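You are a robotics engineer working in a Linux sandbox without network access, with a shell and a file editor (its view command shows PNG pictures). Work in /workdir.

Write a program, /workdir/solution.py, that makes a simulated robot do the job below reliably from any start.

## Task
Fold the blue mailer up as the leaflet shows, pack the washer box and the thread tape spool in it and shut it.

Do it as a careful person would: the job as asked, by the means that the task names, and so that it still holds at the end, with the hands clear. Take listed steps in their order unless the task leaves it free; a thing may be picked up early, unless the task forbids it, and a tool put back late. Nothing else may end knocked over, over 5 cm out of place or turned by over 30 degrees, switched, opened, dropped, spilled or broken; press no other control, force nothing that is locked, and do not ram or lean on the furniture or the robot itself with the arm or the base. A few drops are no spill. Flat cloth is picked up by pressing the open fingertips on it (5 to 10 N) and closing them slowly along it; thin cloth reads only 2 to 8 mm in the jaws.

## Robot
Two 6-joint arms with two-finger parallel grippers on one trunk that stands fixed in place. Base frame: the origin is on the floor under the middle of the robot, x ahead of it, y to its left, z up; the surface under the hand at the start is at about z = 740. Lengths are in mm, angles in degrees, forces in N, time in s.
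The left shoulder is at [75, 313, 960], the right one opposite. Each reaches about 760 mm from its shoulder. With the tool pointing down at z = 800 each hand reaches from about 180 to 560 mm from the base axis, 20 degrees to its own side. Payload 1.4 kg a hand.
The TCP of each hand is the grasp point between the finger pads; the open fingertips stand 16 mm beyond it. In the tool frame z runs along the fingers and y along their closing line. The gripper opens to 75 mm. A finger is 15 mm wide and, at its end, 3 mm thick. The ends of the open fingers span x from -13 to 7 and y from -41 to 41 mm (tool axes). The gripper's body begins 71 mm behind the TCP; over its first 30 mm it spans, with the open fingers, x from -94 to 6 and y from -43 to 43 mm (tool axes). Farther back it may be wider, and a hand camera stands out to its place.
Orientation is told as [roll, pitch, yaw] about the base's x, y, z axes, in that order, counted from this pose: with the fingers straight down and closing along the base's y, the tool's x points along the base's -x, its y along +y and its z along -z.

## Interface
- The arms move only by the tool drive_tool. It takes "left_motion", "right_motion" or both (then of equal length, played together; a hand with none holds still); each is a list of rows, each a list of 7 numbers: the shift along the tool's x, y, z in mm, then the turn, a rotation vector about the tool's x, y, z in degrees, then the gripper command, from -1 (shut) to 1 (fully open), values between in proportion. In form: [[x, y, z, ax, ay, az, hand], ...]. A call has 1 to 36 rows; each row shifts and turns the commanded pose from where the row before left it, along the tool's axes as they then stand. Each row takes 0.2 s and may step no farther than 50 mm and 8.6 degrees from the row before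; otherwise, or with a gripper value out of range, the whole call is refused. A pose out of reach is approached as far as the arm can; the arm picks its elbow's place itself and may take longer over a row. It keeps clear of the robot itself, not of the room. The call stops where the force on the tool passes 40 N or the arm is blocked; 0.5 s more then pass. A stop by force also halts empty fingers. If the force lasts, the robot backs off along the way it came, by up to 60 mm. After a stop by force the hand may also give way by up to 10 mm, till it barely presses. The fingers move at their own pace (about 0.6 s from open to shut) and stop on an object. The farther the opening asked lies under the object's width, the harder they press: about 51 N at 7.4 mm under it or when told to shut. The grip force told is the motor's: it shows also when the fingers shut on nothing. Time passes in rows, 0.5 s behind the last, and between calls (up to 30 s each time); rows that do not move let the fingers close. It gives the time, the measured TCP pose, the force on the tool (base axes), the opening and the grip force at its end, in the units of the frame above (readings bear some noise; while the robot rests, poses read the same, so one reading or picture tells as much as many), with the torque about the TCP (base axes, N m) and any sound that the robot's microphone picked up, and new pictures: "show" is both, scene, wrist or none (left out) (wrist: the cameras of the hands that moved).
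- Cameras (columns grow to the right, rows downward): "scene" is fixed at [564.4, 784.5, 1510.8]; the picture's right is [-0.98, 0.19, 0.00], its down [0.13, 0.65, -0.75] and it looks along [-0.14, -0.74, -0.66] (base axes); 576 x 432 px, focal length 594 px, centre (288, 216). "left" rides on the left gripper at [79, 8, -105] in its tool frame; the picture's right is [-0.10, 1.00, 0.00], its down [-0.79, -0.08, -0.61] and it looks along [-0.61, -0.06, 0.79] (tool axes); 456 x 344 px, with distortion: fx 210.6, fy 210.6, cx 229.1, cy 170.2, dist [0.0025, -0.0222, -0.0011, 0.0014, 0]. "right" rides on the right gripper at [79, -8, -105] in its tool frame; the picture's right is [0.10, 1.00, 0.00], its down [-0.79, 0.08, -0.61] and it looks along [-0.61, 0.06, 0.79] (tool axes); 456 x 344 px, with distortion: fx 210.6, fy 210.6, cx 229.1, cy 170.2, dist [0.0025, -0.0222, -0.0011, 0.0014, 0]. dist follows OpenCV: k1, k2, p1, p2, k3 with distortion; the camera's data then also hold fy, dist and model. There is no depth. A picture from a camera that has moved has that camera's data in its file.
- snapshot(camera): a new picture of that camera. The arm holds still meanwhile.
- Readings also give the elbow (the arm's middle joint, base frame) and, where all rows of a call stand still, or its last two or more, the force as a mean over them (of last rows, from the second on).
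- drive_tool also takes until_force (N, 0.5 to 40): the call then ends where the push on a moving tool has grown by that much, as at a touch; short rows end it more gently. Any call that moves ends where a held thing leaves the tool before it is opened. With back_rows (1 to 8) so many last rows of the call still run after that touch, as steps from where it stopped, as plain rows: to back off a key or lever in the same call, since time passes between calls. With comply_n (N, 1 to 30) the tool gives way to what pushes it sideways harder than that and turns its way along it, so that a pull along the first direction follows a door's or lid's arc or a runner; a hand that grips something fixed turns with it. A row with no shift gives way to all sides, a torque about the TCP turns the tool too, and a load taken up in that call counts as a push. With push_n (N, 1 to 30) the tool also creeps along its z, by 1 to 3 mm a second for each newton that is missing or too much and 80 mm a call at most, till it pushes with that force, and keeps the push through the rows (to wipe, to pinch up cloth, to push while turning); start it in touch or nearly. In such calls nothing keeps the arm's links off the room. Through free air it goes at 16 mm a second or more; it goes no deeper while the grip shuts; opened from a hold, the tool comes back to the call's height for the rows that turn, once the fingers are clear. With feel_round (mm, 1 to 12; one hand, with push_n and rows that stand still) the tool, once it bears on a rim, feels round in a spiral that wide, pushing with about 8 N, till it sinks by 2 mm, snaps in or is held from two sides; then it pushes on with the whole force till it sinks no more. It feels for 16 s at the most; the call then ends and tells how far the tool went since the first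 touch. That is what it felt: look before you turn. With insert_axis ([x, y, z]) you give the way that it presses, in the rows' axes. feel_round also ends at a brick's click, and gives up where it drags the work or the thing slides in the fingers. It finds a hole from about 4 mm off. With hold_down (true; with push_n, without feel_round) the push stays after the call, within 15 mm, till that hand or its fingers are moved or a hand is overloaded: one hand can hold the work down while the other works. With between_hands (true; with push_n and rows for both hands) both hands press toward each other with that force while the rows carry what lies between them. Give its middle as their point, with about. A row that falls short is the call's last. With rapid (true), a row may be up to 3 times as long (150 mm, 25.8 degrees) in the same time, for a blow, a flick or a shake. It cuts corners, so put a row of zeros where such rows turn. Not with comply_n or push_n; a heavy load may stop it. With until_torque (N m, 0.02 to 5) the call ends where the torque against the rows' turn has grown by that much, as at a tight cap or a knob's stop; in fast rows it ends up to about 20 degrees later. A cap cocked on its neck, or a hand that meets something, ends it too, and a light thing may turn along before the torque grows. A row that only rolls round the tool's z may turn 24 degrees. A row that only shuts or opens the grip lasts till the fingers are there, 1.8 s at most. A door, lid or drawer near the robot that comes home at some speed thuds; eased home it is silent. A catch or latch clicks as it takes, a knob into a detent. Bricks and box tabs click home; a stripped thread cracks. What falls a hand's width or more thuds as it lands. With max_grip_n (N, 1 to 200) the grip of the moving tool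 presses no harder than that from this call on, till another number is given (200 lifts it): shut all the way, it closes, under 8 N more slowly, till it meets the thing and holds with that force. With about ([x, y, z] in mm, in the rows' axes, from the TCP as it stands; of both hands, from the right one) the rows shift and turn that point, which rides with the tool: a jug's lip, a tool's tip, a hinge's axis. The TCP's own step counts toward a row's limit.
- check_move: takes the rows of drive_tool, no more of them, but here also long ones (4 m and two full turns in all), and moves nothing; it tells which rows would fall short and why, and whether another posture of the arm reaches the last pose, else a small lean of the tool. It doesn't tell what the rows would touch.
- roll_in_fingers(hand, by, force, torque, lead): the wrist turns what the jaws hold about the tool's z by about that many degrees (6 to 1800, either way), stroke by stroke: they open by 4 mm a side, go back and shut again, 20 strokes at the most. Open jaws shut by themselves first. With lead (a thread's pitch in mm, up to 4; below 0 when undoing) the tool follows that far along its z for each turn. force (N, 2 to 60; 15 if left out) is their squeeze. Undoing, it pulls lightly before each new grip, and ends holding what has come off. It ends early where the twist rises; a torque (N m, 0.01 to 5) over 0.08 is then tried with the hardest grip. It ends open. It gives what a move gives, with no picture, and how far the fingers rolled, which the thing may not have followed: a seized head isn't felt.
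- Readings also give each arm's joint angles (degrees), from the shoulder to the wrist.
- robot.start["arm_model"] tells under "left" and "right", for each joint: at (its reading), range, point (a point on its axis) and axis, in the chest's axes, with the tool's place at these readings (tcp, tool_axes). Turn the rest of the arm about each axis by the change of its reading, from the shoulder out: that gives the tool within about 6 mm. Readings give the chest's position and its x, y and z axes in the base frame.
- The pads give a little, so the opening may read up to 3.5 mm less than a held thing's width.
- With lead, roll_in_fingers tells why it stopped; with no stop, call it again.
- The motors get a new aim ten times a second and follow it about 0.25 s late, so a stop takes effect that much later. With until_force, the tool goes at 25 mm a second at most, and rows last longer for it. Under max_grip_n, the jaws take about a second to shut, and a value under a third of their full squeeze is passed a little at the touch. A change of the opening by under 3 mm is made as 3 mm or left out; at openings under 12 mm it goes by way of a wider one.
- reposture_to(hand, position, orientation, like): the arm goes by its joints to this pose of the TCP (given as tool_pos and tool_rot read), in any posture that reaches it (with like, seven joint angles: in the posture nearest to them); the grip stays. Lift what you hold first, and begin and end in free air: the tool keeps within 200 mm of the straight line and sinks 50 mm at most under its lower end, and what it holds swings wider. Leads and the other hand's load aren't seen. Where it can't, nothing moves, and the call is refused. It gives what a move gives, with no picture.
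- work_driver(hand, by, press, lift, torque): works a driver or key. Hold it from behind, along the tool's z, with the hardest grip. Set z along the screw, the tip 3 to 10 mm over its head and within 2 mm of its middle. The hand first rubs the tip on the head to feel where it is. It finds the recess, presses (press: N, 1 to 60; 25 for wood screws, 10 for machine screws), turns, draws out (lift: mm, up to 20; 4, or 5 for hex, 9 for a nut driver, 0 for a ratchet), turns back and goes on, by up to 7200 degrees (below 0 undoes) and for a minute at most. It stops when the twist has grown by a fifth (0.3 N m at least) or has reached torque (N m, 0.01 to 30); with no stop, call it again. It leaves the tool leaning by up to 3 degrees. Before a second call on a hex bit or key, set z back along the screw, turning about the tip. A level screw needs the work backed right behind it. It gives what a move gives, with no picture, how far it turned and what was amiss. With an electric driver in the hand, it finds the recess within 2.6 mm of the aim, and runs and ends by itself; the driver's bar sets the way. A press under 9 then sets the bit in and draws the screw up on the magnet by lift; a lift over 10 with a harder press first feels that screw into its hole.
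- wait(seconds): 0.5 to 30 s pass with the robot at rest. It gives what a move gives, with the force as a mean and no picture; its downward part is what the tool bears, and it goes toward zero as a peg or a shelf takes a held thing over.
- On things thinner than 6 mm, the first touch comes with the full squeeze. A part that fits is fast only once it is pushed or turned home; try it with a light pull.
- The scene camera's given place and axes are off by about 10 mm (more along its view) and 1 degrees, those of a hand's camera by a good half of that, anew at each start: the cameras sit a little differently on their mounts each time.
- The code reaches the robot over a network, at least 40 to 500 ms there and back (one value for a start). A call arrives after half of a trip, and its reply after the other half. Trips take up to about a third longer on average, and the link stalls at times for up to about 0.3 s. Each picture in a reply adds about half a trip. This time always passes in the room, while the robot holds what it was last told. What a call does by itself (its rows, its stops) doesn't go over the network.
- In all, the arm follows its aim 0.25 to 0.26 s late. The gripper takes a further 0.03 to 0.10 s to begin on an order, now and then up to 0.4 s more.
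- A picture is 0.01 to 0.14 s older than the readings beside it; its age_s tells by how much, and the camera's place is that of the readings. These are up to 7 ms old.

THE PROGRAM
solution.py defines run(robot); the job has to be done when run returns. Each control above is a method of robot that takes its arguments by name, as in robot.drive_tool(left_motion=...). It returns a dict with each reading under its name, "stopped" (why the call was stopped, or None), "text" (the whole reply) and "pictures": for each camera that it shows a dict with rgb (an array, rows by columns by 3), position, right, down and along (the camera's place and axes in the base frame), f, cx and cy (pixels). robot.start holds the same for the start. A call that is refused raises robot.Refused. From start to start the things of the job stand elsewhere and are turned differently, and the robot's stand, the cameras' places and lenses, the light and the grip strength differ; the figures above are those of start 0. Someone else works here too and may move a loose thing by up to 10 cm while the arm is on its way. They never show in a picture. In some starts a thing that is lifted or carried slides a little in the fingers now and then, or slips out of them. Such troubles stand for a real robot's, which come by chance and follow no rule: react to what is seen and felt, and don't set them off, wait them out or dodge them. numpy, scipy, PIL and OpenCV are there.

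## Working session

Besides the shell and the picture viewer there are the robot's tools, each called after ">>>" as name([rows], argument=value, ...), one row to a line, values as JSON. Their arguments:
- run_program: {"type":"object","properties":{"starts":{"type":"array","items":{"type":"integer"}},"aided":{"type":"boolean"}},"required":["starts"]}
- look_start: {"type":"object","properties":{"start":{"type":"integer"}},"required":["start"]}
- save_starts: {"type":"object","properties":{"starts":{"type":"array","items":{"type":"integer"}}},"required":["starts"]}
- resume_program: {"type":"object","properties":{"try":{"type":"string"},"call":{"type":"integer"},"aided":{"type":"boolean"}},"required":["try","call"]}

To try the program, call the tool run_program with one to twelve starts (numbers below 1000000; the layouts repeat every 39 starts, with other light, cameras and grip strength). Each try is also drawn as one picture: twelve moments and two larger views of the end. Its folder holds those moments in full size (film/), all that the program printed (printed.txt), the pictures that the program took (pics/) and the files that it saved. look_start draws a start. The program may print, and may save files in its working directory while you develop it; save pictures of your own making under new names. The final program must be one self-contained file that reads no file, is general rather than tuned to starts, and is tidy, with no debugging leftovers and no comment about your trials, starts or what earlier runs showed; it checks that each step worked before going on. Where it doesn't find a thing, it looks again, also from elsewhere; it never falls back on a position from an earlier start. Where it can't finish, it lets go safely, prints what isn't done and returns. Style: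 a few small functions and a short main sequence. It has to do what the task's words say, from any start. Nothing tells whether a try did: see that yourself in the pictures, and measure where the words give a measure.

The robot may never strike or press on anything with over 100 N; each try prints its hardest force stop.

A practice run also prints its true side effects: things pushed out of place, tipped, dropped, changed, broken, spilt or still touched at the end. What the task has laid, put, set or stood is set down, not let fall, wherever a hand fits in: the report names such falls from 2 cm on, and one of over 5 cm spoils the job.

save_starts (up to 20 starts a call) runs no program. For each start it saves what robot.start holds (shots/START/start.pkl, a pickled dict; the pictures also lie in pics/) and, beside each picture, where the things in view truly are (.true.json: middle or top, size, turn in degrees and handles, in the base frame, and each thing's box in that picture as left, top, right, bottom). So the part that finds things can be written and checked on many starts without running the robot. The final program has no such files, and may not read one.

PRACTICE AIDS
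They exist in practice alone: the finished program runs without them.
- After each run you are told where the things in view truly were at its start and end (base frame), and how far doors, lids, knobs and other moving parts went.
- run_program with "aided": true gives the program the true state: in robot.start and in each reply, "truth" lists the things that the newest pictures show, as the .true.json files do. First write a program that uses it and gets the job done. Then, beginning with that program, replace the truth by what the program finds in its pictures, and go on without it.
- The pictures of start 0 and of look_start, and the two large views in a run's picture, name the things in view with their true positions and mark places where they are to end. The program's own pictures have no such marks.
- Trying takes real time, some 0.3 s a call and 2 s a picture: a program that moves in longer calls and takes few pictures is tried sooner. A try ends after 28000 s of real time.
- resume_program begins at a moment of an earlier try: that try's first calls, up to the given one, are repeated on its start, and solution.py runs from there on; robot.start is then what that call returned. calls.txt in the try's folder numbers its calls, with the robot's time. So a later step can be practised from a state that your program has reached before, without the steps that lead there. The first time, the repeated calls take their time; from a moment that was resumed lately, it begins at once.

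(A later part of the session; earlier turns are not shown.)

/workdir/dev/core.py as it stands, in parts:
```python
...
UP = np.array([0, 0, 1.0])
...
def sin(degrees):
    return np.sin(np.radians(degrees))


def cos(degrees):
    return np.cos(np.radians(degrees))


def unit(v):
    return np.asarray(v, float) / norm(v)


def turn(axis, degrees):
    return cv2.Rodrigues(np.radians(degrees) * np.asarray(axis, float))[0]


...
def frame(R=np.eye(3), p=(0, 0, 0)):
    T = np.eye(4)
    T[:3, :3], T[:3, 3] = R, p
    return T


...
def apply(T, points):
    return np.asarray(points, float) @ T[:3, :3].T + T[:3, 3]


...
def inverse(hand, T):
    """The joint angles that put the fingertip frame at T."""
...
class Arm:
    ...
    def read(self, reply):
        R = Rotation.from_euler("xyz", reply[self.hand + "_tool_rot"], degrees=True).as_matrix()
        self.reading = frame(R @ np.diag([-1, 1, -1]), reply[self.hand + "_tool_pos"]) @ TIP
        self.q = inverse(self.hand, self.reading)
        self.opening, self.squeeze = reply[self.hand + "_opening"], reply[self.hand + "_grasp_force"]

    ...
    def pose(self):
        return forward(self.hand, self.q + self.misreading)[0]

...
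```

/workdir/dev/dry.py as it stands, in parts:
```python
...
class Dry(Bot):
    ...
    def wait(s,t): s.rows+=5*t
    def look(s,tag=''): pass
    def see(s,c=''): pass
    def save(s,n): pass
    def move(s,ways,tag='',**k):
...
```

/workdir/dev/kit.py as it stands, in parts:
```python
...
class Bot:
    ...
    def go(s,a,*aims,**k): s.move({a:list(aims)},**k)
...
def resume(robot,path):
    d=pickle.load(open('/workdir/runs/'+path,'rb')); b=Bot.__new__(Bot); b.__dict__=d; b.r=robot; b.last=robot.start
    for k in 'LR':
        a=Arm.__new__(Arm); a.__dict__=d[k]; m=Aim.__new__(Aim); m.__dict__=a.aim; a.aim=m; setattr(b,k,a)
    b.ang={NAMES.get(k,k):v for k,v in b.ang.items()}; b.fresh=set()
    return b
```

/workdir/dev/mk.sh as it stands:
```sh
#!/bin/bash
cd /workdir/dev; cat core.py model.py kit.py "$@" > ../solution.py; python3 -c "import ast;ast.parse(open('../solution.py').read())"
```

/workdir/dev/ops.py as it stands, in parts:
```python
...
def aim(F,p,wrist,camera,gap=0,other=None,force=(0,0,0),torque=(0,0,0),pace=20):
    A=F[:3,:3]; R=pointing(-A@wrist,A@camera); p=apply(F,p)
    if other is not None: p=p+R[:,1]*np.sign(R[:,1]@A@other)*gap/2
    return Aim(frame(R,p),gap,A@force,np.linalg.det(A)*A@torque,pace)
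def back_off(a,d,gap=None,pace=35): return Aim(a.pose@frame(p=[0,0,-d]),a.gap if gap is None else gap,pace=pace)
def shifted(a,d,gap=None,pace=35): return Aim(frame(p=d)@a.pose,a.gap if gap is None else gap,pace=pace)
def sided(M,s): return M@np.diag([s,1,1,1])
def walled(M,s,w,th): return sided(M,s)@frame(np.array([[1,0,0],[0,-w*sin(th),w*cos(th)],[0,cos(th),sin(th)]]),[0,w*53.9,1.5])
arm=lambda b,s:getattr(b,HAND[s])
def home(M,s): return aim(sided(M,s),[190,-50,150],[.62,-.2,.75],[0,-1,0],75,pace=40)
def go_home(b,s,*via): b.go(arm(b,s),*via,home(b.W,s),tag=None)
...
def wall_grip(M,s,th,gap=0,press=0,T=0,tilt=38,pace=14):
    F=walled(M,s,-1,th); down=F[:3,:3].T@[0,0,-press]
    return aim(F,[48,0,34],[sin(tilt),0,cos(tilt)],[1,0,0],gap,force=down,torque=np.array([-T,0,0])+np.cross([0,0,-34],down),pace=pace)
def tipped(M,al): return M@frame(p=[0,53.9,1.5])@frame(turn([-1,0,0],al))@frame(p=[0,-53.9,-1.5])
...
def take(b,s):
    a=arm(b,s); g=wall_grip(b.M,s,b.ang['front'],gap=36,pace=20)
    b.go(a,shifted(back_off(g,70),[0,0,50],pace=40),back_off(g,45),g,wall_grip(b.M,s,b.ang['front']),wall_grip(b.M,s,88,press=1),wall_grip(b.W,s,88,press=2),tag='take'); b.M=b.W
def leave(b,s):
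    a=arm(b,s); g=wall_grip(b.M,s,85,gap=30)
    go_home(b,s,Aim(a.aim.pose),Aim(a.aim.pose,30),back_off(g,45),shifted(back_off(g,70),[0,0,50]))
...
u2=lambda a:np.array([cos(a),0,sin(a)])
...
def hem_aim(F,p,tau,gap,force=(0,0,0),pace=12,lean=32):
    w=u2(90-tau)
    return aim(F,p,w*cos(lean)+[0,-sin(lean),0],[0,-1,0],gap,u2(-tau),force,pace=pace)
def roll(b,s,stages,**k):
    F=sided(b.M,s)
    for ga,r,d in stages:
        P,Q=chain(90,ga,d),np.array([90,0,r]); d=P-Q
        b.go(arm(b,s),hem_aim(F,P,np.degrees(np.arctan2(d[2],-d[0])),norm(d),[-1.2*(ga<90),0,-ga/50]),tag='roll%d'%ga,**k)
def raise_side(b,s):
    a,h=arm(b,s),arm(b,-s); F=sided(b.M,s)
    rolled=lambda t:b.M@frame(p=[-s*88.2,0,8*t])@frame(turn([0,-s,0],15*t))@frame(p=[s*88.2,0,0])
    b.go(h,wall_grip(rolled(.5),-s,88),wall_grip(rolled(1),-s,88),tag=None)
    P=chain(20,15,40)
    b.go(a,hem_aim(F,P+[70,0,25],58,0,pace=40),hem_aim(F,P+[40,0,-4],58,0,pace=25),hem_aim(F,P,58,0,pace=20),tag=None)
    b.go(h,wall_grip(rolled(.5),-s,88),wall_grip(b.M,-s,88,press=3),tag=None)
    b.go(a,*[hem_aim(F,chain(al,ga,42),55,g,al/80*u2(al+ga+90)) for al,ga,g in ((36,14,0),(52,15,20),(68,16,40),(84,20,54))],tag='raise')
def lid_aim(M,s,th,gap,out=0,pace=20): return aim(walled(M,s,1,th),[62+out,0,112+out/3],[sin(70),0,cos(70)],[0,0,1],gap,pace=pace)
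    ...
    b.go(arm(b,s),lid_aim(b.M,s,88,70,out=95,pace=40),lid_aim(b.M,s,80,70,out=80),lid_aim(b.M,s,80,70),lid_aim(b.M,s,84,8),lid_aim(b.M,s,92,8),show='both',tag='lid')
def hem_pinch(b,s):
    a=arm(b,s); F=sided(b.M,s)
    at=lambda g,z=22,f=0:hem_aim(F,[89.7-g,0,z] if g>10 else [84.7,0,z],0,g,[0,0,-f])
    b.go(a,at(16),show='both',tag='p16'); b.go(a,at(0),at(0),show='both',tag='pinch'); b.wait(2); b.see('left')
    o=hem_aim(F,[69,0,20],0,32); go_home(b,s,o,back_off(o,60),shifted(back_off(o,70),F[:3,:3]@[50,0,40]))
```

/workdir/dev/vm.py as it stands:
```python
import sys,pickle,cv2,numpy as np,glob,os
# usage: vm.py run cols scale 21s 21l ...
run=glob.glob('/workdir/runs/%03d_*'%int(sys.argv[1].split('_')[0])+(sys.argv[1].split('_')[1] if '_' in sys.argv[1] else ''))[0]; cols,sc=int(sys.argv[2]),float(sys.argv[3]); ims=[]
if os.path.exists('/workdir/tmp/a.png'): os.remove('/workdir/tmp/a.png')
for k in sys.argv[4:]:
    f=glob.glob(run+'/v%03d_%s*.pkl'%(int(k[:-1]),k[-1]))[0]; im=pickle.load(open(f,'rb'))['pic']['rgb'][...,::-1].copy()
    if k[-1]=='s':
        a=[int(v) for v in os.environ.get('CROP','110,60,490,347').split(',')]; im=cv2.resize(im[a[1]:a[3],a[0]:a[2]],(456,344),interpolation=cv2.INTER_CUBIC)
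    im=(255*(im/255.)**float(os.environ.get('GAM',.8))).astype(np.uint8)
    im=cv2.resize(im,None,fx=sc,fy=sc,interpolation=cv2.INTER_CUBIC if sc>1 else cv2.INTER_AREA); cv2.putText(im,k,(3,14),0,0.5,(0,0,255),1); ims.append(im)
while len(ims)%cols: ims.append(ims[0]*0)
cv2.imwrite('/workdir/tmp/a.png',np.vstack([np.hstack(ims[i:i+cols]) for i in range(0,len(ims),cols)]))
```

>>> resume_program(try="037_start0", call=93, aided=true)

```text
start 0: the program ran to its end; ended at 270 s after 16 calls; force stops 0; side effects: returns right dust is still touched; picture: runs/038_start0/film.png
truly, at the start (base frame, mm): blue mailer middle [364.0, 16.0, 741.0], turned -137.0 degrees; washer box middle [567.0, 229.0, 749.0], turned -178.0 degrees; blue mailer inside top [366.0, 13.0, 743.0], turned -137.0 degrees; thread tape spool middle [633.0, 96.0, 748.0], turned 35.0 degrees; blue mailer right outer wall middle [278.0, -65.0, 741.0], turned to -0.0 degrees (shut 90.0, open 0.0); blue mailer right wall top middle [254.0, -87.0, 741.0], turned to 0.0 degrees (shut 90.0, open 0.0); blue mailer right front ear middle [229.0, 1.0, 741.0], turned to -0.0 degrees (shut 90.0, open 0.0); blue mailer right inner wall middle [231.0, -109.0, 741.0], turned to 0.0 degrees (shut 90.0, open 0.0); blue mailer right back ear middle [340.0, -118.0, 741.0], turned to 0.0 degrees (shut 90.0, open 0.0); blue mailer front wall middle [307.0, 76.0, 741.0], turned to -0.0 degrees (shut 90.0, open 0.0); blue mailer back wall middle [421.0, -45.0, 741.0], turned to -0.0 degrees (shut 90.0, open 0.0); blue mailer right lid wing middle [405.0, -172.0, 741.0], turned to 0.0 degrees (shut 90.0, open 0.0); blue mailer lid middle [476.0, -104.0, 741.0], turned to -0.0 degrees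 (shut 90.0, open 0.0); blue mailer left front ear middle [387.0, 149.0, 741.0], turned to -0.0 degrees (shut 90.0, open 0.0); blue mailer left outer wall middle [449.0, 96.0, 741.0], turned to -0.0 degrees (shut 90.0, open 0.0); blue mailer left back ear middle [499.0, 30.0, 741.0], turned to 0.0 degrees (shut 90.0, open 0.0)
truly, at the end (base frame, mm): blue mailer middle [391.0, 2.0, 741.0], turned -93.0 degrees; washer box middle [567.0, 229.0, 749.0], turned -178.0 degrees; blue mailer inside top [395.0, 2.0, 743.0], turned -93.0 degrees; thread tape spool middle [633.0, 96.0, 748.0], turned 35.0 degrees; blue mailer right lid wing middle [447.0, -99.0, 852.0], turned to -1.5 degrees (shut 90.0, open 0.0); blue mailer left wall top middle [395.0, 87.0, 800.0], turned to 88.9 degrees (shut 90.0, open 0.0); blue mailer left inner wall middle [395.0, 83.0, 771.0], turned to 90.4 degrees (shut 90.0, open 0.0); blue mailer left outer wall middle [395.0, 90.0, 771.0], turned to 89.5 degrees (shut 90.0, open 0.0); blue mailer left front ear middle [364.0, 89.0, 770.0], turned to 89.4 degrees (shut 90.0, open 0.0); blue mailer left lid wing middle [456.0, 97.0, 852.0], turned to 0.0 degrees (shut 90.0, open 0.0); blue mailer left back ear middle [427.0, 85.0, 770.0], turned to 89.4 degrees (shut 90.0, open 0.0); blue mailer lid middle [452.0, -1.0, 852.0], turned to -1.7 degrees (shut 90.0, open 0.0); blue mailer right back ear middle [418.0, -87.0, 770.0], turned to 83.0 degrees (shut 90.0, open 0.0); blue mailer tuck flap middle [458.0, -1.0, 929.0], turned to -0.0 degrees (shut 90.0, open 0.0); blue mailer front wall middle [336.0, 5.0, 770.0], turned to 87.9 degrees (shut 90.0, open 0.0); blue mailer back wall middle [446.0, -1.0, 771.0], turned to 87.2 degrees (shut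 90.0, open 0.0)
truly, parts that move: blue mailer right outer wall turns from 90 (shut) to 0 (open) degrees: -0 at the start, -0 to -0 on the way, -0 at the end; blue mailer right wall top turns from 90 (shut) to 0 (open) degrees: 0 at the start, 0 to 0 on the way, 0 at the end; blue mailer right front ear turns from 90 (shut) to 0 (open) degrees: -0 at the start, -0 to 87.6 on the way, 87.5 at the end; blue mailer right inner wall turns from 90 (shut) to 0 (open) degrees: 0 at the start, 0 to 0 on the way, 0 at the end; blue mailer right back ear turns from 90 (shut) to 0 (open) degrees: 0 at the start, 0 to 83.2 on the way, 83 at the end; blue mailer front wall turns from 90 (shut) to 0 (open) degrees: -0 at the start, -0 to 87.9 on the way, 87.9 at the end; blue mailer back wall turns from 90 (shut) to 0 (open) degrees: -0 at the start, -0 to 87.2 on the way, 87.2 at the end; blue mailer right lid wing turns from 90 (shut) to 0 (open) degrees: 0 at the start, -1.5 to 0.2 on the way, -1.5 at the end
0.4 98.8  x 80.48 z 1.83 back 84.9 front 82.7 256.5
[0.8, -0.4, 12.2]
  TEXT 98 heard: click, click ['stopped', 'text', 'time_s', 'heard', 'truth', 'pictures']
       tab 89.6 80.4 98.8  x 80.48 z 1.83 back 85.8 front 87.7 256.5
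  TEXT 100 the left forearm leant on something, up to 4 N ['stopped', 'text', 'time_s', "left joints allow a turn about the tool's z of", 'the left forearm leant on something, up to 4 N', 'truth', 'pictures']
#100 f20 l p [-78.9  -6.9  56.3] e [ 1.1 -6.9 -4.7] r [-1. -0. -0.] F [ -0.6  -0.1 -19.1] o 38.8 g 0.0
       tab 90.0 82.8 97.0  x 81.05 z 1.48 back 86.0 front 87.8 259.4
[-1.7, 0.7, 19.0]
  TEXT 101 the left forearm leant on something, up to 5 N ['stopped', 'text', 'time_s', 'the left forearm leant on something, up to 5 N', 'truth', 'pictures']
       tab 90.0 83.1 97.0  x 81.35 z 1.44 back 86.1 front 87.8 259.4
  TEXT 103 the left forearm leant on something, up to 10 N ['stopped', 'text', 'time_s', "left joints allow a turn about the tool's z of", 'the left forearm leant on something, up to 10 N', 'truth', 'pictures']
#103 f26 l p [-79.8  -7.4  53.9] e [ 0.2 -7.4 -7.1] r [-1. -0.  0.] F [ -0.6  -0.6 -23.4] o 38.8 g 0.0
       tab 90.4 87.2 93.2  x 81.62 z 0.90 back 86.1 front 87.8 262.2
[-2.7, 1.1, 22.1]
  TEXT 104 the left forearm leant on something, up to 10 N ['stopped', 'text', 'time_s', 'the left forearm leant on something, up to 10 N', 'truth', 'pictures']
       tab 90.4 87.6 92.8  x 81.62 z 0.85 back 86.2 front 87.9 262.2
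  TEXT 106 the left forearm leant on something, up to 12 N ['stopped', 'text', 'time_s', "left joints allow a turn about the tool's z of", 'the left forearm leant on something, up to 12 N', 'truth', 'pictures']
#106 f32 l p [-79.8 -10.2  48.8] e [  0.2 -10.2 -12.2] r [-2. -0.  1.] F [ -0.8  -1.  -28.5] o 38.8 g 0.1
       tab 90.5 89.8 90.6  x 81.62 z 0.57 back 86.2 front 87.9 265.0
[-0.1, 1.0, 25.5]
  TEXT 107 the left forearm leant on something, up to 12 N ['stopped', 'text', 'time_s', 'the left forearm leant on something, up to 12 N', 'truth', 'pictures']
       tab 90.5 90.0 90.4  x 81.62 z 0.54 back 86.3 front 87.9 265.0
  TEXT 109 the left forearm leant on something, up to 13 N ['stopped', 'text', 'time_s', "left joints allow a turn about the tool's z of", 'the left forearm leant on something, up to 13 N', 'truth', 'pictures']
#109 up l p [-80.2  -3.7  76.8] e [-0.2 -3.7 -3.2] r [-1.  0. -0.] F [-0.   0.3  0.6] o 39.0 g 0.0
       tab 89.5 88.9 90.4  x 80.48 z 0.81 back 87.1 front 87.9 269.7
```

```bash
cd /workdir/dev; head -20 ../runs/038*/printed.txt; python3 vm.py 38 3 1 95s 96s 96l 106l 109s 109l
```

```text
#94 f2 l p [-89.4 -17.4   4.3] e [ -7.7 -17.4  -5.7] r [-4.  1. -0.] F [ 0.1  2.2 -1.6] o 9.2 g 7.5
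       tab 90.1 73.6 106.6  x 81.69 z 2.57 back 85.4 front 82.4 249.4
#95 open l p [-83.8  -1.2  85.2] e [-0.8 -1.2  0.2] r [-0. -0.  0.] F [-0.2 -0.2  0.7] o 36.0 g 0.1
       tab 89.7 73.0 106.0  x 80.48 z 2.70 back 85.0 front 82.4 251.0
#96 touch l p [-80.6  -5.4  60.9] e [-0.6 -5.4 -2.1] r [-1.  0. -0.] F [-0.3  0.1 -1.5] o 39.0 g 0.0
       tab 89.7 74.2 104.9  x 80.54 z 2.55 back 84.9 front 82.4 255.1
#97 f12 l p [-79.6  -6.3  58.1] e [ 0.4 -6.3 -2.9] r [-1. -0. -0.] F [ -0.5   0.1 -11.5] o 39.0 g 0.0
       tab 89.6 80.4 98.8  x 80.48 z 1.83 back 84.9 front 82.7 256.5
[0.8, -0.4, 12.2]
  TEXT 98 heard: click, click ['stopped', 'text', 'time_s', 'heard', 'truth', 'pictures']
       tab 89.6 80.4 98.8  x 80.48 z 1.83 back 85.8 front 87.7 256.5
  TEXT 100 the left forearm leant on something, up to 4 N ['stopped', 'text', 'time_s', "left joints allow a turn about the tool's z of", 'the left forearm leant on something, up to 4 N', 'truth', 'pictures']
#100 f20 l p [-78.9  -6.9  56.3] e [ 1.1 -6.9 -4.7] r [-1. -0. -0.] F [ -0.6  -0.1 -19.1] o 38.8 g 0.0
       tab 90.0 82.8 97.0  x 81.05 z 1.48 back 86.0 front 87.8 259.4
[-1.7, 0.7, 19.0]
  TEXT 101 the left forearm leant on something, up to 5 N ['stopped', 'text', 'time_s', 'the left forearm leant on something, up to 5 N', 'truth', 'pictures']
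       tab 90.0 83.1 97.0  x 81.35 z 1.44 back 86.1 front 87.8 259.4
  TEXT 103 the left forearm leant on something, up to 10 N ['stopped', 'text', 'time_s', "left joints allow a turn about the tool's z of", 'the left forearm leant on something, up to 10 N', 'truth', 'pictures']
#103 f26 l p [-79.8  -7.4  53.9] e [ 0.2 -7.4 -7.1] r [-1. -0.  0.] F [ -0.6  -0.6 -23.4] o 38.8 g 0.0
       tab 90.4 87.2 93.2  x 81.62 z 0.90 back 86.1 front 87.8 262.2
```

View /workdir/tmp/a.png

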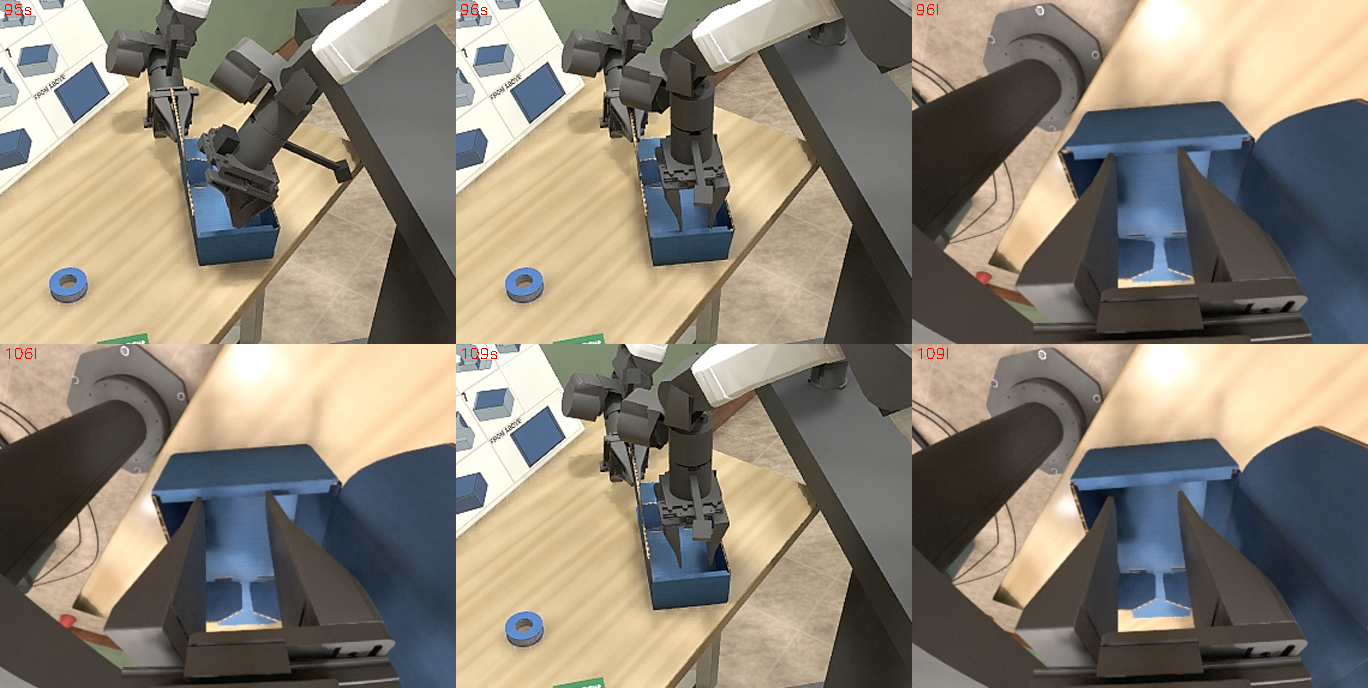

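```bash
cd /workdir
cd dev; python3 - <<'E'
s=open('ops.py').read()
s=s[:s.index('def hem_pinch')]
s=s.replace("return aim(F,[48,0,34],[sin(tilt)","return aim(F,[44,0,34],[sin(tilt)")
s+='''def hem_pinch(b,s):
    a=arm(b,s); F=sided(b.M,s)
    at=lambda g,z,f=1,pace=12:hem_aim(F,[86.7-g if g else 83,0,z],0,g,[0,f/4,-f],pace=pace)
    b.go(a,at(27,24),at(30,17),at(31,14),tag=None,max_grip_n=10)
    b.go(a,at(20,14),at(0,14),at(0,14),at(0,14),show='wrist',tag='pinch')
    b.go(a,at(0,13,20),show='wrist',tag='down'); b.wait(2); b.see(a.hand)
    b.go(a,at(0,12,2),at(18,12),tag=None)
    b.go(a,hem_aim(F,[66,0,14],0,34),hem_aim(F,[66,0,85],0,36,pace=25),tag=None,max_grip_n=200)
def ridge(b,s):
    a=arm(b,s); F=sided(b.M,s)
    top=lambda z,f=0,pace=20:aim(F,[80,0,z],[0,-sin(14),cos(14)],[1,0,0],0,force=[0,f/8,-f],pace=pace)
    b.go(a,top(85),top(63,2,10),top(61,24),show='wrist',tag='ridge'); b.wait(1.5)
    go_home(b,s,top(62,2),top(100))
def free_lid(b,s):
    go_home(b,s,lid_aim(b.M,s,88,60),lid_aim(b.M,s,88,60,out=95,pace=30))
ROLL=((45,50,40),(70,48,40),(100,45,39),(115,42,38),(130,38,37),(145,33,36),(160,30,32))
def tab(b):
    a=b.ang
    for S in 'LR':
        al,be,ga=a['outer'+S],a['top'+S],a['inner'+S]; p=np.array([88.2,0,1.5])+58*u2(al)+7*u2(al+be)+58.9*u2(al+be+ga); print('   '+S+' %.1f %.1f %.1f x %.1f z %.2f'%(al,be,ga,p[0],p[2]),end='')
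    print(' back',a['back'],'front',a['front'],b.last['time_s'],b.tm['centre'],b.tm['yaw'])
'''
open('ops.py','w').write(s)
E
cat > e24.py <<'E'
def run(robot):
    b=resume(robot,'038_start0/st_109.pkl'); b.hinges=lambda:tab(b)
    go_home(b,-1,shifted(b.L.aim,[0,0,30])); free_lid(b,1); b.look('one')
    take(b,-1); raise_side(b,1); b.see('right'); roll(b,1,ROLL); b.see('right'); leave(b,-1); hem_pinch(b,1); b.look('caught'); ridge(b,1); b.look('two'); b.save('two')
E
cat > t10.py <<'E'
exec(open('/workdir/dev/dry.py').read())
for y in (0,-150):
    W=frame(turn(UP,-90+.1*y),[400,y,740]); print('== y',y)
    A=dict(front=88,back=87,outerL=90,topL=88,innerL=91,fearL=89,bearL=89,fearR=88,bearR=83)
    b=Dry(W,A); take(b,-1); b.skip={'outerR','topR','innerR'}; raise_side(b,1); b.ang.update(outerR=90,topR=80,innerR=80); roll(b,1,ROLL); leave(b,-1); b.ang.update(innerR=100); hem_pinch(b,1); ridge(b,1); print(b.rows/5)
E
python3 t10.py; ./mk.sh ops.py e24.py
```

```text
== y 0
take    l tip:front=0@4.0 fing:front=0@4.0
-       l tip:front=0@0.5 fing:front=0@0.5
-       r 
-       l tip:front=0@0.5 fing:front=0@1.5
raise   r 
roll45  r tip:fearR=3@1.0
roll70  r tip:fearR=2@1.0 tip:bearR=3@0.5
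roll100 r tip:fearR=1@0.5 tip:bearR=2@0.5
roll115 r tip:fearR=1@0.5 tip:bearR=3@1.0
roll130 r tip:fearR=2@1.0 tip:bearR=2@1.0 other=59@1.0
roll145 r tip:fearR=2@1.0 tip:bearR=1@1.0 fing:fearR=3@1.0 other=56@1.0
roll160 r tip:fearR=2@1.0 tip:bearR=1@1.0 fing:fearR=4@1.0
-       l tip:front=0@0.5 fing:front=0@0.5
-       r tip:fearR=0@1.0 tip:bearR=0@2.0 fing:fearR=0@1.0
pinch   r tip:fearR=0@1.0 tip:bearR=0@1.0 fing:fearR=0@1.0
down    r tip:fearR=0@0.1 tip:bearR=3@1.0 fing:fearR=1@1.0
-       r tip:fearR=0@0.1 tip:bearR=0@2.0 fing:fearR=0@2.0 fing:bearR=3@2.0
-       r 
ridge   r 
-       r 
36.3
== y -150
take    l tip:front=0@4.0 fing:front=0@4.0
-       l tip:front=0@0.5 fing:front=0@0.5
-       r body=17@1.0
-       l tip:front=0@0.5 fing:front=0@1.5
raise   r body=37@0.3
roll45  r body=59@0.3 tip:fearR=3@1.0
roll70  r tip:fearR=2@1.0 tip:bearR=3@0.5
roll100 r tip:fearR=1@0.5 tip:bearR=2@0.5
roll115 r tip:fearR=1@0.5 tip:bearR=3@1.0
roll130 r tip:fearR=2@1.0 tip:bearR=2@1.0 other=59@1.0
roll145 r tip:fearR=2@1.0 tip:bearR=1@1.0 fing:fearR=3@1.0 other=56@1.0
roll160 r tip:fearR=2@1.0 tip:bearR=1@1.0 fing:fearR=4@1.0
-       l tip:front=0@1.0 fing:front=0@1.0
-       r tip:fearR=0@1.0 tip:bearR=0@2.0 fing:fearR=0@1.0
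pinch   r tip:fearR=0@1.0 tip:bearR=0@1.0 fing:fearR=0@1.0
down    r tip:fearR=0@0.1 tip:bearR=3@1.0 fing:fearR=1@1.0
-       r tip:fearR=0@0.1 tip:bearR=0@2.0 fing:fearR=0@2.0 fing:bearR=3@2.0
-       r 
ridge   r 
-       r body=58@2.9 palm:flap=10@2.3
36.1
```

>>> resume_program(try="038_start0", call=109, aided=true)

```text
start 0: the program ran to its end; ended at 333 s after 36 calls; force stops 0; side effects: none; picture: runs/039_start0/film.png
truly, at the start (base frame, mm): blue mailer middle [364.0, 16.0, 741.0], turned -137.0 degrees; washer box middle [567.0, 229.0, 749.0], turned -178.0 degrees; blue mailer inside top [366.0, 13.0, 743.0], turned -137.0 degrees; thread tape spool middle [633.0, 96.0, 748.0], turned 35.0 degrees; blue mailer right outer wall middle [278.0, -65.0, 741.0], turned to -0.0 degrees (shut 90.0, open 0.0); blue mailer right wall top middle [254.0, -87.0, 741.0], turned to 0.0 degrees (shut 90.0, open 0.0); blue mailer right front ear middle [229.0, 1.0, 741.0], turned to -0.0 degrees (shut 90.0, open 0.0); blue mailer right inner wall middle [231.0, -109.0, 741.0], turned to 0.0 degrees (shut 90.0, open 0.0); blue mailer right back ear middle [340.0, -118.0, 741.0], turned to 0.0 degrees (shut 90.0, open 0.0); blue mailer front wall middle [307.0, 76.0, 741.0], turned to -0.0 degrees (shut 90.0, open 0.0); blue mailer back wall middle [421.0, -45.0, 741.0], turned to -0.0 degrees (shut 90.0, open 0.0); blue mailer right lid wing middle [405.0, -172.0, 741.0], turned to 0.0 degrees (shut 90.0, open 0.0); blue mailer lid middle [476.0, -104.0, 741.0], turned to -0.0 degrees (shut 90.0, open 0.0); blue mailer left front ear middle [387.0, 149.0, 741.0], turned to -0.0 degrees (shut 90.0, open 0.0); blue mailer left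 outer wall middle [449.0, 96.0, 741.0], turned to -0.0 degrees (shut 90.0, open 0.0); blue mailer left back ear middle [499.0, 30.0, 741.0], turned to 0.0 degrees (shut 90.0, open 0.0)
truly, at the end (base frame, mm): blue mailer middle [303.0, -119.0, 741.0], turned -2.0 degrees; washer box middle [567.0, 229.0, 749.0], turned -178.0 degrees; blue mailer inside top [304.0, -115.0, 743.0], turned -2.0 degrees; thread tape spool middle [633.0, 96.0, 748.0], turned 35.0 degrees; blue mailer right wall top middle [389.0, -122.0, 800.0], turned to 79.2 degrees (shut 90.0, open 0.0); blue mailer front wall middle [302.0, -174.0, 770.0], turned to 89.3 degrees (shut 90.0, open 0.0); blue mailer tuck flap middle [305.0, -53.0, 929.0], turned to -0.2 degrees (shut 90.0, open 0.0); blue mailer lid middle [305.0, -59.0, 852.0], turned to -1.4 degrees (shut 90.0, open 0.0); blue mailer right inner wall middle [385.0, -122.0, 772.0], turned to 100.0 degrees (shut 90.0, open 0.0); blue mailer right lid wing middle [403.0, -61.0, 852.0], turned to -1.4 degrees (shut 90.0, open 0.0); blue mailer right outer wall middle [392.0, -122.0, 771.0], turned to 89.6 degrees (shut 90.0, open 0.0); blue mailer back wall middle [305.0, -64.0, 771.0], turned to 87.3 degrees (shut 90.0, open 0.0); blue mailer left lid wing middle [207.0, -57.0, 852.0], turned to 1.2 degrees (shut 90.0, open 0.0); leaflet middle [708.0, -299.0, 873.0], turned -130.0 degrees
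truly, parts that move: blue mailer right outer wall turns from 90 (shut) to 0 (open) degrees: -0 at the start, -0 to 90.5 on the way, 89.6 at the end; blue mailer right wall top turns from 90 (shut) to 0 (open) degrees: 0 at the start, 0 to 99.4 on the way, 79.2 at the end; blue mailer right front ear turns from 90 (shut) to 0 (open) degrees: -0 at the start, -0 to 90 on the way, 89.5 at the end; blue mailer right inner wall turns from 90 (shut) to 0 (open) degrees: 0 at the start, 0 to 102 on the way, 100 at the end; blue mailer right back ear turns from 90 (shut) to 0 (open) degrees: 0 at the start, 0 to 90 on the way, 89.3 at the end; blue mailer front wall turns from 90 (shut) to 0 (open) degrees: -0 at the start, -0 to 89.3 on the way, 89.3 at the end; blue mailer back wall turns from 90 (shut) to 0 (open) degrees: -0 at the start, -0 to 87.9 on the way, 87.3 at the end; blue mailer right lid wing turns from 90 (shut) to 0 (open) degrees: 0 at the start, -1.6 to 0 on the way, -1.4 at the end
look one 114
   L 89.5 88.9 90.4 x 80.5 z 0.81   R 0.0 0.9 1.0 x 212.1 z 3.56 back 87.1 front 87.9 278.5 [392.0, 3.0, 741.0] -93.0
#115 take l p [-41.5 -54.5  34.2] e [-3.1 -5.3 -1.3] r [-1.  0. -0.] F [ 1.2  0.9 -3.6] o 3.0 g 11.6
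#119 raise r p [100.8  -2.3  84.2] e [-0.2 -2.3 -1.1] r [-1.  0.  0.] F [-1.2  0.4 -0.5] o 53.8 g 0.1
   L 89.5 88.8 90.5 x 80.5 z 0.82   R 85.7 7.4 6.6 x 82.2 z 124.38 back 87.8 front 89.3 294.5 [395.0, 1.0, 742.0] -90.0
#121 roll45 r p [77.4  0.4 70.5] e [ 3.1  0.4 -2.3] r [-0. -0. -1.] F [-3.1  0.7 -2. ] o 53.8 g 0.0
#122 roll70 r p [70.5  0.1 64.2] e [ 1.9  0.1 -0.2] r [ 0.  0. -0.] F [-2.5  0.6 -3.2] o 53.8 g 0.0
#123 roll100 r p [66.6  0.5 52. ] e [-0.4  0.5 -0.1] r [ 0.  0. -0.] F [ 0.5 -0.7 -1.1] o 47.8 g 0.2
#124 roll115 r p [67.2  0.5 45.9] e [-1.3  0.5  0.4] r [0. 1. 0.] F [ 0.6 -0.6 -1.5] o 44.8 g 0.3
#125 roll130 r p [67.3  1.1 41.3] e [-3.9  1.1  2.2] r [1. 1. 0.] F [ 0.9 -0.6 -2. ] o 37.8 g 0.9
#126 roll145 r p [70.3  0.5 35. ] e [-4.3  0.5  1.8] r [0. 1. 0.] F [ 0.9 -0.3 -2.1] o 31.0 g 0.9
#127 roll160 r p [76.9  1.3 30.4] e [-2.3  1.3 -0.2] r [1. 1. 0.] F [ 0.7 -1.1 -2.1] o 21.2 g 1.8
   L 89.5 88.8 90.5 x 80.5 z 0.82   R 90.4 99.3 58.9 x 59.4 z 3.48 back 87.8 front 89.3 303.0 [396.0, 2.0, 741.0] -89.0
#131 pinch r p [77.7  3.5 16.4] e [-5.3  3.5  2.4] r [ 1.  1. -0.] F [ 0.7 -0.3 -2.3] o 23.5 g 8.0
   L 89.5 88.8 90.5 x 80.5 z 0.82   R 89.0 93.1 69.2 x 63.3 z 3.44 back 87.9 front 89.3 311.0 [397.0, 1.0, 741.0] -90.0
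#132 down r p [78.2  2.1 11.8] e [-4.8  2.1 -1.2] r [0. 2. 0.] F [  1.3   2.6 -14.8] o 24.0 g 9.7
   L 89.5 88.8 90.5 x 80.5 z 0.82   R 89.0 93.1 69.3 x 63.4 z 3.41 back 87.9 front 89.3 313.0 [397.0, 1.0, 741.0] -90.0
   L 89.5 88.8 90.5 x 80.5 z 0.82   R 89.0 93.0 69.3 x 63.3 z 3.46 back 87.9 front 89.3 313.0 [397.0, 1.0, 741.0] -90.0
look caught 139
   L 89.5 88.8 90.5 x 80.5 z 0.82   R 88.1 87.6 60.3 x 50.2 z 11.16 back 87.9 front 89.3 319.2 [391.0, -20.0, 775.0] -89.0
#140 ridge r p [ 75.6 -22.1  36.8] e [ -4.4 -22.1 -24.2] r [-8.  4.  0.] F [ 0.9  1.7 -7.3] o 10.8 g 50.8
   L 89.5 88.8 90.5 x 80.5 z 0.82   R 90.5 78.4 102.0 x 81.7 z 1.95 back 86.9 front 89.3 325.0 [285.0, -110.0, 759.0] 0.0
look two 145
   L 89.5 88.8 90.5 x 80.5 z 0.82   R 89.6 79.2 100.0 x 80.5 z 1.97 back 87.3 front 89.3 333.0 [303.0, -119.0, 741.0] -2.0
== saved two call 145
```

```bash
cd /workdir/dev; python3 - <<'E'
s=open('ops.py').read()
a=s.index('def hem_pinch'); z=s.index('def ridge')
s=s[:a]+'''def hem_pinch(b,s):
    a=arm(b,s); F=sided(b.M,s)
    at=lambda g,z,f=1,pace=12:hem_aim(F,[86.7-g if g else 83,0,z],0,g,[0,f/4,-f],pace=pace)
    b.go(a,at(30,24),at(36,15),at(38,4,3),show='wrist',tag='floor',max_grip_n=12)
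    z=apply(inv(F),a.pose()[:3,3])[2]+5
    b.go(a,at(38,z,0),show='wrist',tag='up')
    b.go(a,at(24,z,0),at(12,z,0),at(0,z,0),at(0,z,0),at(0,z,0),show='wrist',tag='pinch')
    for n in (20,30,45):
        if a.opening>11: b.go(a,at(0,z,0),at(0,z,0),show='wrist',tag='pinch%d'%n,max_grip_n=n)
    b.go(a,at(0,z,20),show='wrist',tag='down'); b.wait(2); b.see(a.hand)
    b.go(a,at(0,z,8),at(18,z,4),show='wrist',tag='18')
    b.go(a,hem_aim(F,[38,0,14],0,66),hem_aim(F,[38,0,85],0,66,pace=25),tag=None,max_grip_n=200)
'''+s[z:]
open('ops.py','w').write(s)
E
cat > e24.py <<'E'
def run(robot):
    b=resume(robot,'039_start0/st_129.pkl'); b.hinges=lambda:tab(b)
    hem_pinch(b,1); b.look('caught'); ridge(b,1); b.look('two'); b.save('two')
E
./mk.sh ops.py e24.py; ls ../runs/039*/st_12*; grep -n "^12[7-9]\|^13[01]" ../runs/039*/calls.txt | cut -c1-150
```

```text
../runs/039_start0/st_121.pkl
../runs/039_start0/st_122.pkl
../runs/039_start0/st_123.pkl
../runs/039_start0/st_124.pkl
../runs/039_start0/st_125.pkl
../runs/039_start0/st_126.pkl
../runs/039_start0/st_127.pkl
../runs/039_start0/st_129.pkl
127:127 303.0 s drive_tool
128:128 303.0 s snapshot
129:129 308.5 s drive_tool
130:130 309.6 s drive_tool
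131:131 311.0 s drive_tool
```

>>> resume_program(try="039_start0", call=129, aided=true)

```text
start 0: the program ran to its end; ended at 336 s after 18 calls; force stops 0; side effects: none; picture: runs/040_start0/film.png
truly, at the start (base frame, mm): blue mailer middle [364.0, 16.0, 741.0], turned -137.0 degrees; washer box middle [567.0, 229.0, 749.0], turned -178.0 degrees; blue mailer inside top [366.0, 13.0, 743.0], turned -137.0 degrees; thread tape spool middle [633.0, 96.0, 748.0], turned 35.0 degrees; blue mailer right outer wall middle [278.0, -65.0, 741.0], turned to -0.0 degrees (shut 90.0, open 0.0); blue mailer right wall top middle [254.0, -87.0, 741.0], turned to 0.0 degrees (shut 90.0, open 0.0); blue mailer right front ear middle [229.0, 1.0, 741.0], turned to -0.0 degrees (shut 90.0, open 0.0); blue mailer right inner wall middle [231.0, -109.0, 741.0], turned to 0.0 degrees (shut 90.0, open 0.0); blue mailer right back ear middle [340.0, -118.0, 741.0], turned to 0.0 degrees (shut 90.0, open 0.0); blue mailer front wall middle [307.0, 76.0, 741.0], turned to -0.0 degrees (shut 90.0, open 0.0); blue mailer back wall middle [421.0, -45.0, 741.0], turned to -0.0 degrees (shut 90.0, open 0.0); blue mailer right lid wing middle [405.0, -172.0, 741.0], turned to 0.0 degrees (shut 90.0, open 0.0); blue mailer lid middle [476.0, -104.0, 741.0], turned to -0.0 degrees (shut 90.0, open 0.0); blue mailer left front ear middle [387.0, 149.0, 741.0], turned to -0.0 degrees (shut 90.0, open 0.0); blue mailer left outer wall middle [449.0, 96.0, 741.0], turned to -0.0 degrees (shut 90.0, open 0.0); blue mailer left back ear middle [499.0, 30.0, 741.0], turned to 0.0 degrees (shut 90.0, open 0.0)
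truly, at the end (base frame, mm): blue mailer middle [394.0, 2.0, 741.0], turned -90.0 degrees; washer box middle [567.0, 229.0, 749.0], turned -178.0 degrees; blue mailer inside top [398.0, 2.0, 743.0], turned -90.0 degrees; thread tape spool middle [633.0, 96.0, 748.0], turned 35.0 degrees; blue mailer left lid wing middle [450.0, 100.0, 853.0], turned to 0.0 degrees (shut 90.0, open 0.0); blue mailer left wall top middle [394.0, 87.0, 800.0], turned to 88.7 degrees (shut 90.0, open 0.0); blue mailer right lid wing middle [451.0, -96.0, 853.0], turned to -1.4 degrees (shut 90.0, open 0.0); blue mailer right wall top middle [395.0, -83.0, 800.0], turned to 89.0 degrees (shut 90.0, open 0.0); blue mailer left outer wall middle [394.0, 90.0, 771.0], turned to 89.5 degrees (shut 90.0, open 0.0); blue mailer left inner wall middle [394.0, 83.0, 771.0], turned to 90.5 degrees (shut 90.0, open 0.0); blue mailer right outer wall middle [395.0, -87.0, 771.0], turned to 89.5 degrees (shut 90.0, open 0.0); blue mailer right inner wall middle [395.0, -80.0, 771.0], turned to 90.3 degrees (shut 90.0, open 0.0); blue mailer tuck flap middle [452.0, 2.0, 930.0], turned to -0.2 degrees (shut 90.0, open 0.0); blue mailer lid middle [450.0, 2.0, 852.0], turned to -0.6 degrees (shut 90.0, open 0.0); blue mailer front wall middle [340.0, 2.0, 770.0], turned to 89.3 degrees (shut 90.0, open 0.0); blue mailer back wall middle [449.0, 2.0, 771.0], turned to 89.3 degrees (shut 90.0, open 0.0)
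truly, parts that move: blue mailer right outer wall turns from 90 (shut) to 0 (open) degrees: -0 at the start, -0 to 90.4 on the way, 89.5 at the end; blue mailer right wall top turns from 90 (shut) to 0 (open) degrees: 0 at the start, 0 to 99.4 on the way, 89 at the end; blue mailer right front ear turns from 90 (shut) to 0 (open) degrees: -0 at the start, -0 to 90 on the way, 89.5 at the end; blue mailer right inner wall turns from 90 (shut) to 0 (open) degrees: 0 at the start, 0 to 103.1 on the way, 90.3 at the end; blue mailer right back ear turns from 90 (shut) to 0 (open) degrees: 0 at the start, 0 to 90 on the way, 89.5 at the end; blue mailer front wall turns from 90 (shut) to 0 (open) degrees: -0 at the start, -0 to 89.3 on the way, 89.3 at the end; blue mailer back wall turns from 90 (shut) to 0 (open) degrees: -0 at the start, -0 to 89.3 on the way, 89.3 at the end; blue mailer right lid wing turns from 90 (shut) to 0 (open) degrees: 0 at the start, -1.6 to 0 on the way, -1.4 at the end
#130 floor r p [71.  -1.1  5.4] e [ 3.3 -1.1  1.4] r [ 0. -0. -0.] F [-0.4  1.  -4.1] o 36.8 g 1.0
   L 89.5 88.8 90.5 x 80.5 z 0.82   R 88.8 97.8 53.5 x 53.1 z 7.62 back 87.9 front 89.3 309.6 [395.0, -1.0, 741.0] -90.0
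#131 up r p [70.3 -0.9  7.5] e [ 2.6 -0.9 -2.9] r [ 0. -0. -0.] F [-0.1 -0.7  0.4] o 36.8 g 1.6
   L 89.5 88.8 90.5 x 80.5 z 0.82   R 88.7 97.7 53.5 x 53.0 z 7.75 back 87.9 front 89.3 310.7 [395.0, -1.0, 742.0] -90.0
#132 pinch r p [84.5 -2.8  7.9] e [ 1.5 -2.8 -2.4] r [-0.  0. -0.] F [ 0.4 -0.8  1.7] o 21.8 g 5.5
   L 89.5 88.8 90.5 x 80.5 z 0.82   R 88.9 82.4 84.8 x 68.2 z 3.37 back 88.0 front 89.3 312.4 [392.0, -6.0, 742.0] -90.0
#133 pinch20 r p [84.4 -2.9  8. ] e [ 1.4 -2.9 -2.4] r [-0.  0.  0.] F [ 0.3 -0.6  1.1] o 9.2 g 17.9
   L 89.5 88.8 90.5 x 80.5 z 0.82   R 89.7 77.1 103.1 x 81.6 z 2.20 back 87.7 front 88.6 313.5 [392.0, 1.0, 744.0] -90.0
#134 down r p [87.7 -6.7  4.2] e [ 4.7 -6.7 -6.1] r [-1. -0.  0.] F [  0.6   3.5 -16.8] o 8.8 g 33.6
   L 89.5 88.8 90.5 x 80.5 z 0.82   R 89.8 77.4 102.9 x 81.7 z 2.15 back 87.8 front 88.6 315.5 [390.0, -2.0, 742.0] -90.0
   L 89.5 88.8 90.5 x 80.5 z 0.82   R 89.8 77.5 102.9 x 81.8 z 2.14 back 87.8 front 88.6 315.5 [390.0, -2.0, 742.0] -90.0
#137 18 r p [84.2 -3.4  5.6] e [ 6.5 -3.4 -4.8] r [-1. -1. -1.] F [-0.4  0.3 -1.4] o 17.5 g 0.1
   L 89.5 88.8 90.5 x 80.5 z 0.82   R 89.6 79.4 99.8 x 80.5 z 1.95 back 87.8 front 88.6 320.6 [393.0, 0.0, 741.0] -90.0
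look caught 141
   L 89.5 88.8 90.5 x 80.5 z 0.82   R 89.6 79.6 99.6 x 80.5 z 1.92 back 87.8 front 88.6 322.2 [394.0, 2.0, 741.0] -90.0
  TEXT 142 heard: click, click ['stopped', 'text', 'time_s', "right joints allow a turn about the tool's z of", 'heard', 'truth', 'pictures']
#142 ridge r p [81.6 -5.  58.2] e [ 1.6 -5.  -2.8] r [-1.  0. -0.] F [  0.1   2.9 -22.7] o 0.0 g 39.7
   L 89.5 88.7 90.5 x 80.4 z 0.83   R 90.4 89.2 91.3 x 81.7 z 0.65 back 89.2 front 89.3 328.1 [394.0, 2.0, 741.0] -90.0
look two 147
   L 89.5 88.7 90.5 x 80.4 z 0.83   R 89.5 89.0 90.3 x 80.5 z 0.79 back 89.3 front 89.3 335.7 [394.0, 2.0, 741.0] -90.0
== saved two call 147
```

```bash
cd /workdir
cd dev; cat >> ops.py <<'E'
def lidded(M,s,la): return walled(M@frame(p=[0,0,58]),s,1,90+la)
def flapped(M,s,la,ph): return lidded(M,s,la)@frame(turn([-1,0,0],ph),[0,0,104.7])
def top_grip(M,s,la,gap=0,out=0,press=0,pace=20):
    w=u2(52); return aim(lidded(M,s,la),[42,0,88]+out*w,w,[1,0,0],gap,force=[0,0,-press],pace=pace)
def wing(b,s,top=160):
    a,h=arm(b,s),arm(b,-s); F=lidded(b.M,s,0); la=b.ang['lid']+b.ang['back']-90
    b.go(h,top_grip(b.M,-s,la,50,out=90,pace=40),top_grip(b.M,-s,la,50),top_grip(b.M,-s,la),top_grip(b.M,-s,0,press=3),tag='top',max_grip_n=200)
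    def at(th,gap=0,o=0,r=39,pace=14,f=0):
        n=np.array([-sin(th),cos(th),0]); c=np.array([77+r*cos(th),r*sin(th),66])-(1.5+o+np.interp(th,[0,80,100],[4,3,0]))*n
        if gap is None: gap=c[1]+2
        return aim(F,c,[sin(66),np.interp(th,[0,60],[-.1,0]),cos(66)],[0,0,1],gap,[0,-1,0],force=f*n*[1,th<100,0],pace=pace)
    b.go(a,back_off(at(0,o=14),60,pace=40),at(0,o=14,pace=20),at(20,f=.5),at(40,f=1),at(60,f=1.5),at(78,48,f=2),show='both',tag='w78')
    b.go(a,at(95,48,f=2.5),at(115,44,f=2.5),at(135,33,f=2,r=38),at(150,None,r=36),at(top,None,r=35),show='both',tag='wing'); b.wait(6); b.see(a.hand)
    b.go(a,at(135,36),at(110,48),at(85,50,o=6),back_off(at(85,50,o=6),50),tag=None)
    b.move({a:[home(b.W,s)],h:[top_grip(b.M,-s,0,40)]},tag=None)
    go_home(b,-s,top_grip(b.M,-s,0,40,out=90,pace=30))
def flap(b,s=1,top=102):
    a=arm(b,s); take(b,-s); la=b.ang['lid']+b.ang['back']-90
    def at(la,ph,gap=0,out=0,pace=14):
        w=u2(14); T=1.8*ph; return aim(flapped(b.M,s,la,ph),[56,0,31]+out*w,w,[0,0,1],gap,torque=[-T,0,0],force=np.array([0,-cos(ph),-sin(ph)])*T/120,pace=pace)
    b.go(a,at(la,0,50,out=70,pace=40),at(la,0,50,pace=20),at(la,0),at(0,0),tag='pinch')
    b.go(a,*[at(ph/12,ph) for ph in np.linspace(20,top,6)],show='both',tag='flap'); b.wait(9)
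    b.go(a,at(6,80),at(4,60),at(4,60,20),at(4,60,20,out=60,pace=25),home(b.W,s),tag=None); leave(b,-s)
def straddle(M,s,la,ph,d=(28,30),extra=0,f=0,pace=12,lift=0):
    I=np.eye(4); P=apply(flapped(I,1,la,ph),[0,-1.5,d[0]]); Q=apply(lidded(I,1,la),[0,-1.5,104.7-d[1]]); c=unit(Q-P); w=np.array([0,-c[2],c[1]])
    return aim(sided(M,s),(P+Q)/2+lift*w,w+[.15,0,0],[1,0,0],norm(Q-P)+extra,force=[0,0,-f],pace=pace)
E
cat > t11.py <<'E'
exec(open('/workdir/dev/dry.py').read())
for y in (0,-150):
    W=frame(turn(UP,-90+.1*y),[400,y,740]); print('== y',y)
    A=dict(front=89,back=89,lid=0,**{k+S:90 for S in 'LR' for k in ('outer','top','inner','fear','bear')})
    b=Dry(W,A); b.skip={'wingL','flap','lid'}; wing(b,-1); b.ang['wingL']=90; b.skip={'wingR','flap','lid'}; wing(b,1); b.ang['wingR']=90; b.skip={'flap','front'}; flap(b); print(b.rows/5)
    for s in (1,-1):
      for la,ph in ((5,60),(20,60),(30,60),(40,60),(50,80),(52,112),(68,108)):
        a=straddle(W,s,la,ph); print(s,la,ph,inverse('left' if s<0 else 'right',a.pose),round(a.gap),W[:3,:3].T@a.pose[:3,2]*100)
E
python3 t11.py
```

```text
== y 0
top     r 
w78     l J4=9@1.0
wing    l J6=4@5.0 palm:wingL=8@5.0
-       l J6=5@1.0
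-       lr 
-       r 
top     l 
w78     r J4=9@1.0
wing    r J6=4@5.0 palm:wingR=8@5.0
-       r J6=5@1.0
-       rl 
-       l 
take    l 
pinch   r J6=-3@2.0
flap    r J6=-1@0.2 tip:wingR=3@6.0 J4=-16@6.0
-       r J4=-11@0.2
-       l 
79.4
1 5 60 [ 31.  82.  14. 133.  57. -70.] 52 [-15. -82. -55.]
1 20 60 [ 34.  77.  14. 120.  61. -61.] 52 [-15. -65. -75.]
1 30 60 [ 36.  75.  14. 112.  65. -56.] 52 [-15. -51. -85.]
1 40 60 [ 39.  73.  14. 105.  70. -51.] 52 [-15. -36. -92.]
1 50 80 [ 45.  42.  73.  61.  83. -45.] 46 [-15.  -3. -99.]
1 52 112 [ 50.  32.  93.  39.  96. -42.] 35 [-15.  26. -95.]
1 68 108 [ 56.  28. 110.  17. 108. -41.] 37 [-15.  49. -86.]
-1 5 60 [ 31.  82.  14. 133.  57. -70.] 52 [ 15. -82. -55.]
-1 20 60 [ 34.  77.  14. 120.  61. -61.] 52 [ 15. -65. -75.]
-1 30 60 [ 36.  75.  14. 112.  65. -56.] 52 [ 15. -51. -85.]
-1 40 60 [ 39.  73.  14. 105.  70. -51.] 52 [ 15. -36. -92.]
-1 50 80 [ 45.  42.  73.  61.  83. -45.] 46 [ 15.  -3. -99.]
-1 52 112 [ 50.  32.  93.  39.  96. -42.] 35 [ 15.  26. -95.]
-1 68 108 [ 56.  28. 110.  17. 108. -41.] 37 [ 15.  49. -86.]
== y -150
top     r 
w78     l J3=-4@1.2 J4=-7@1.0 J6=8@6.0
wing    l J6=-2@5.0 palm:wingL=8@5.0
-       l J6=-1@1.0
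-       lr 
-       r 
top     l J3=-4@1.0
w78     r J4=0@1.0
wing    r palm:wingR=8@5.0
-       r 
-       rl J3=-4@0.1
-       l J3=-4@0.2
take    l 
pinch   r J4=5@1.0
flap    r tip:wingR=3@6.0 J4=-41@6.0
-       r J4=-31@0.2 J5=4@4.0
-       l 
79.4
1 5 60 [ 12.  81.  14. 135.  59. -73.] 52 [-15. -82. -55.]
1 20 60 [ 16.  76.  14. 124.  63. -64.] 52 [-15. -65. -75.]
1 30 60 [ 18.  53.  53.  96.  66. -59.] 52 [-15. -51. -85.]
1 40 60 [ 21.  40.  75.  77.  71. -54.] 52 [-15. -36. -92.]
1 50 80 [ 28.  24. 101.  50.  83. -47.] 46 [-15.  -3. -99.]
1 52 112 [ 34.  15. 117.  31.  96. -43.] 35 [-15.  26. -95.]
1 68 108 [ 41.  13. 132.  10. 109. -40.] 37 [-15.  49. -86.]
-1 5 60 [ 45.  83.  14. 132.  58. -71.] 52 [ 15. -82. -55.]
-1 20 60 [ 47.  79.  14. 119.  62. -63.] 52 [ 15. -65. -75.]
-1 30 60 [ 49.  77.  14. 111.  66. -58.] 52 [ 15. -51. -85.]
-1 40 60 [ 51.  76.  14. 103.  71. -54.] 52 [ 15. -36. -92.]
-1 50 80 [ 56.  74.  14.  88.  82. -49.] 46 [ 15.  -3. -99.]
-1 52 112 [ 59.  60.  44.  59.  94. -48.] 35 [ 15.  26. -95.]
-1 68 108 [ 63.  48.  76.  29. 105. -48.] 37 [ 15.  49. -86.]
```

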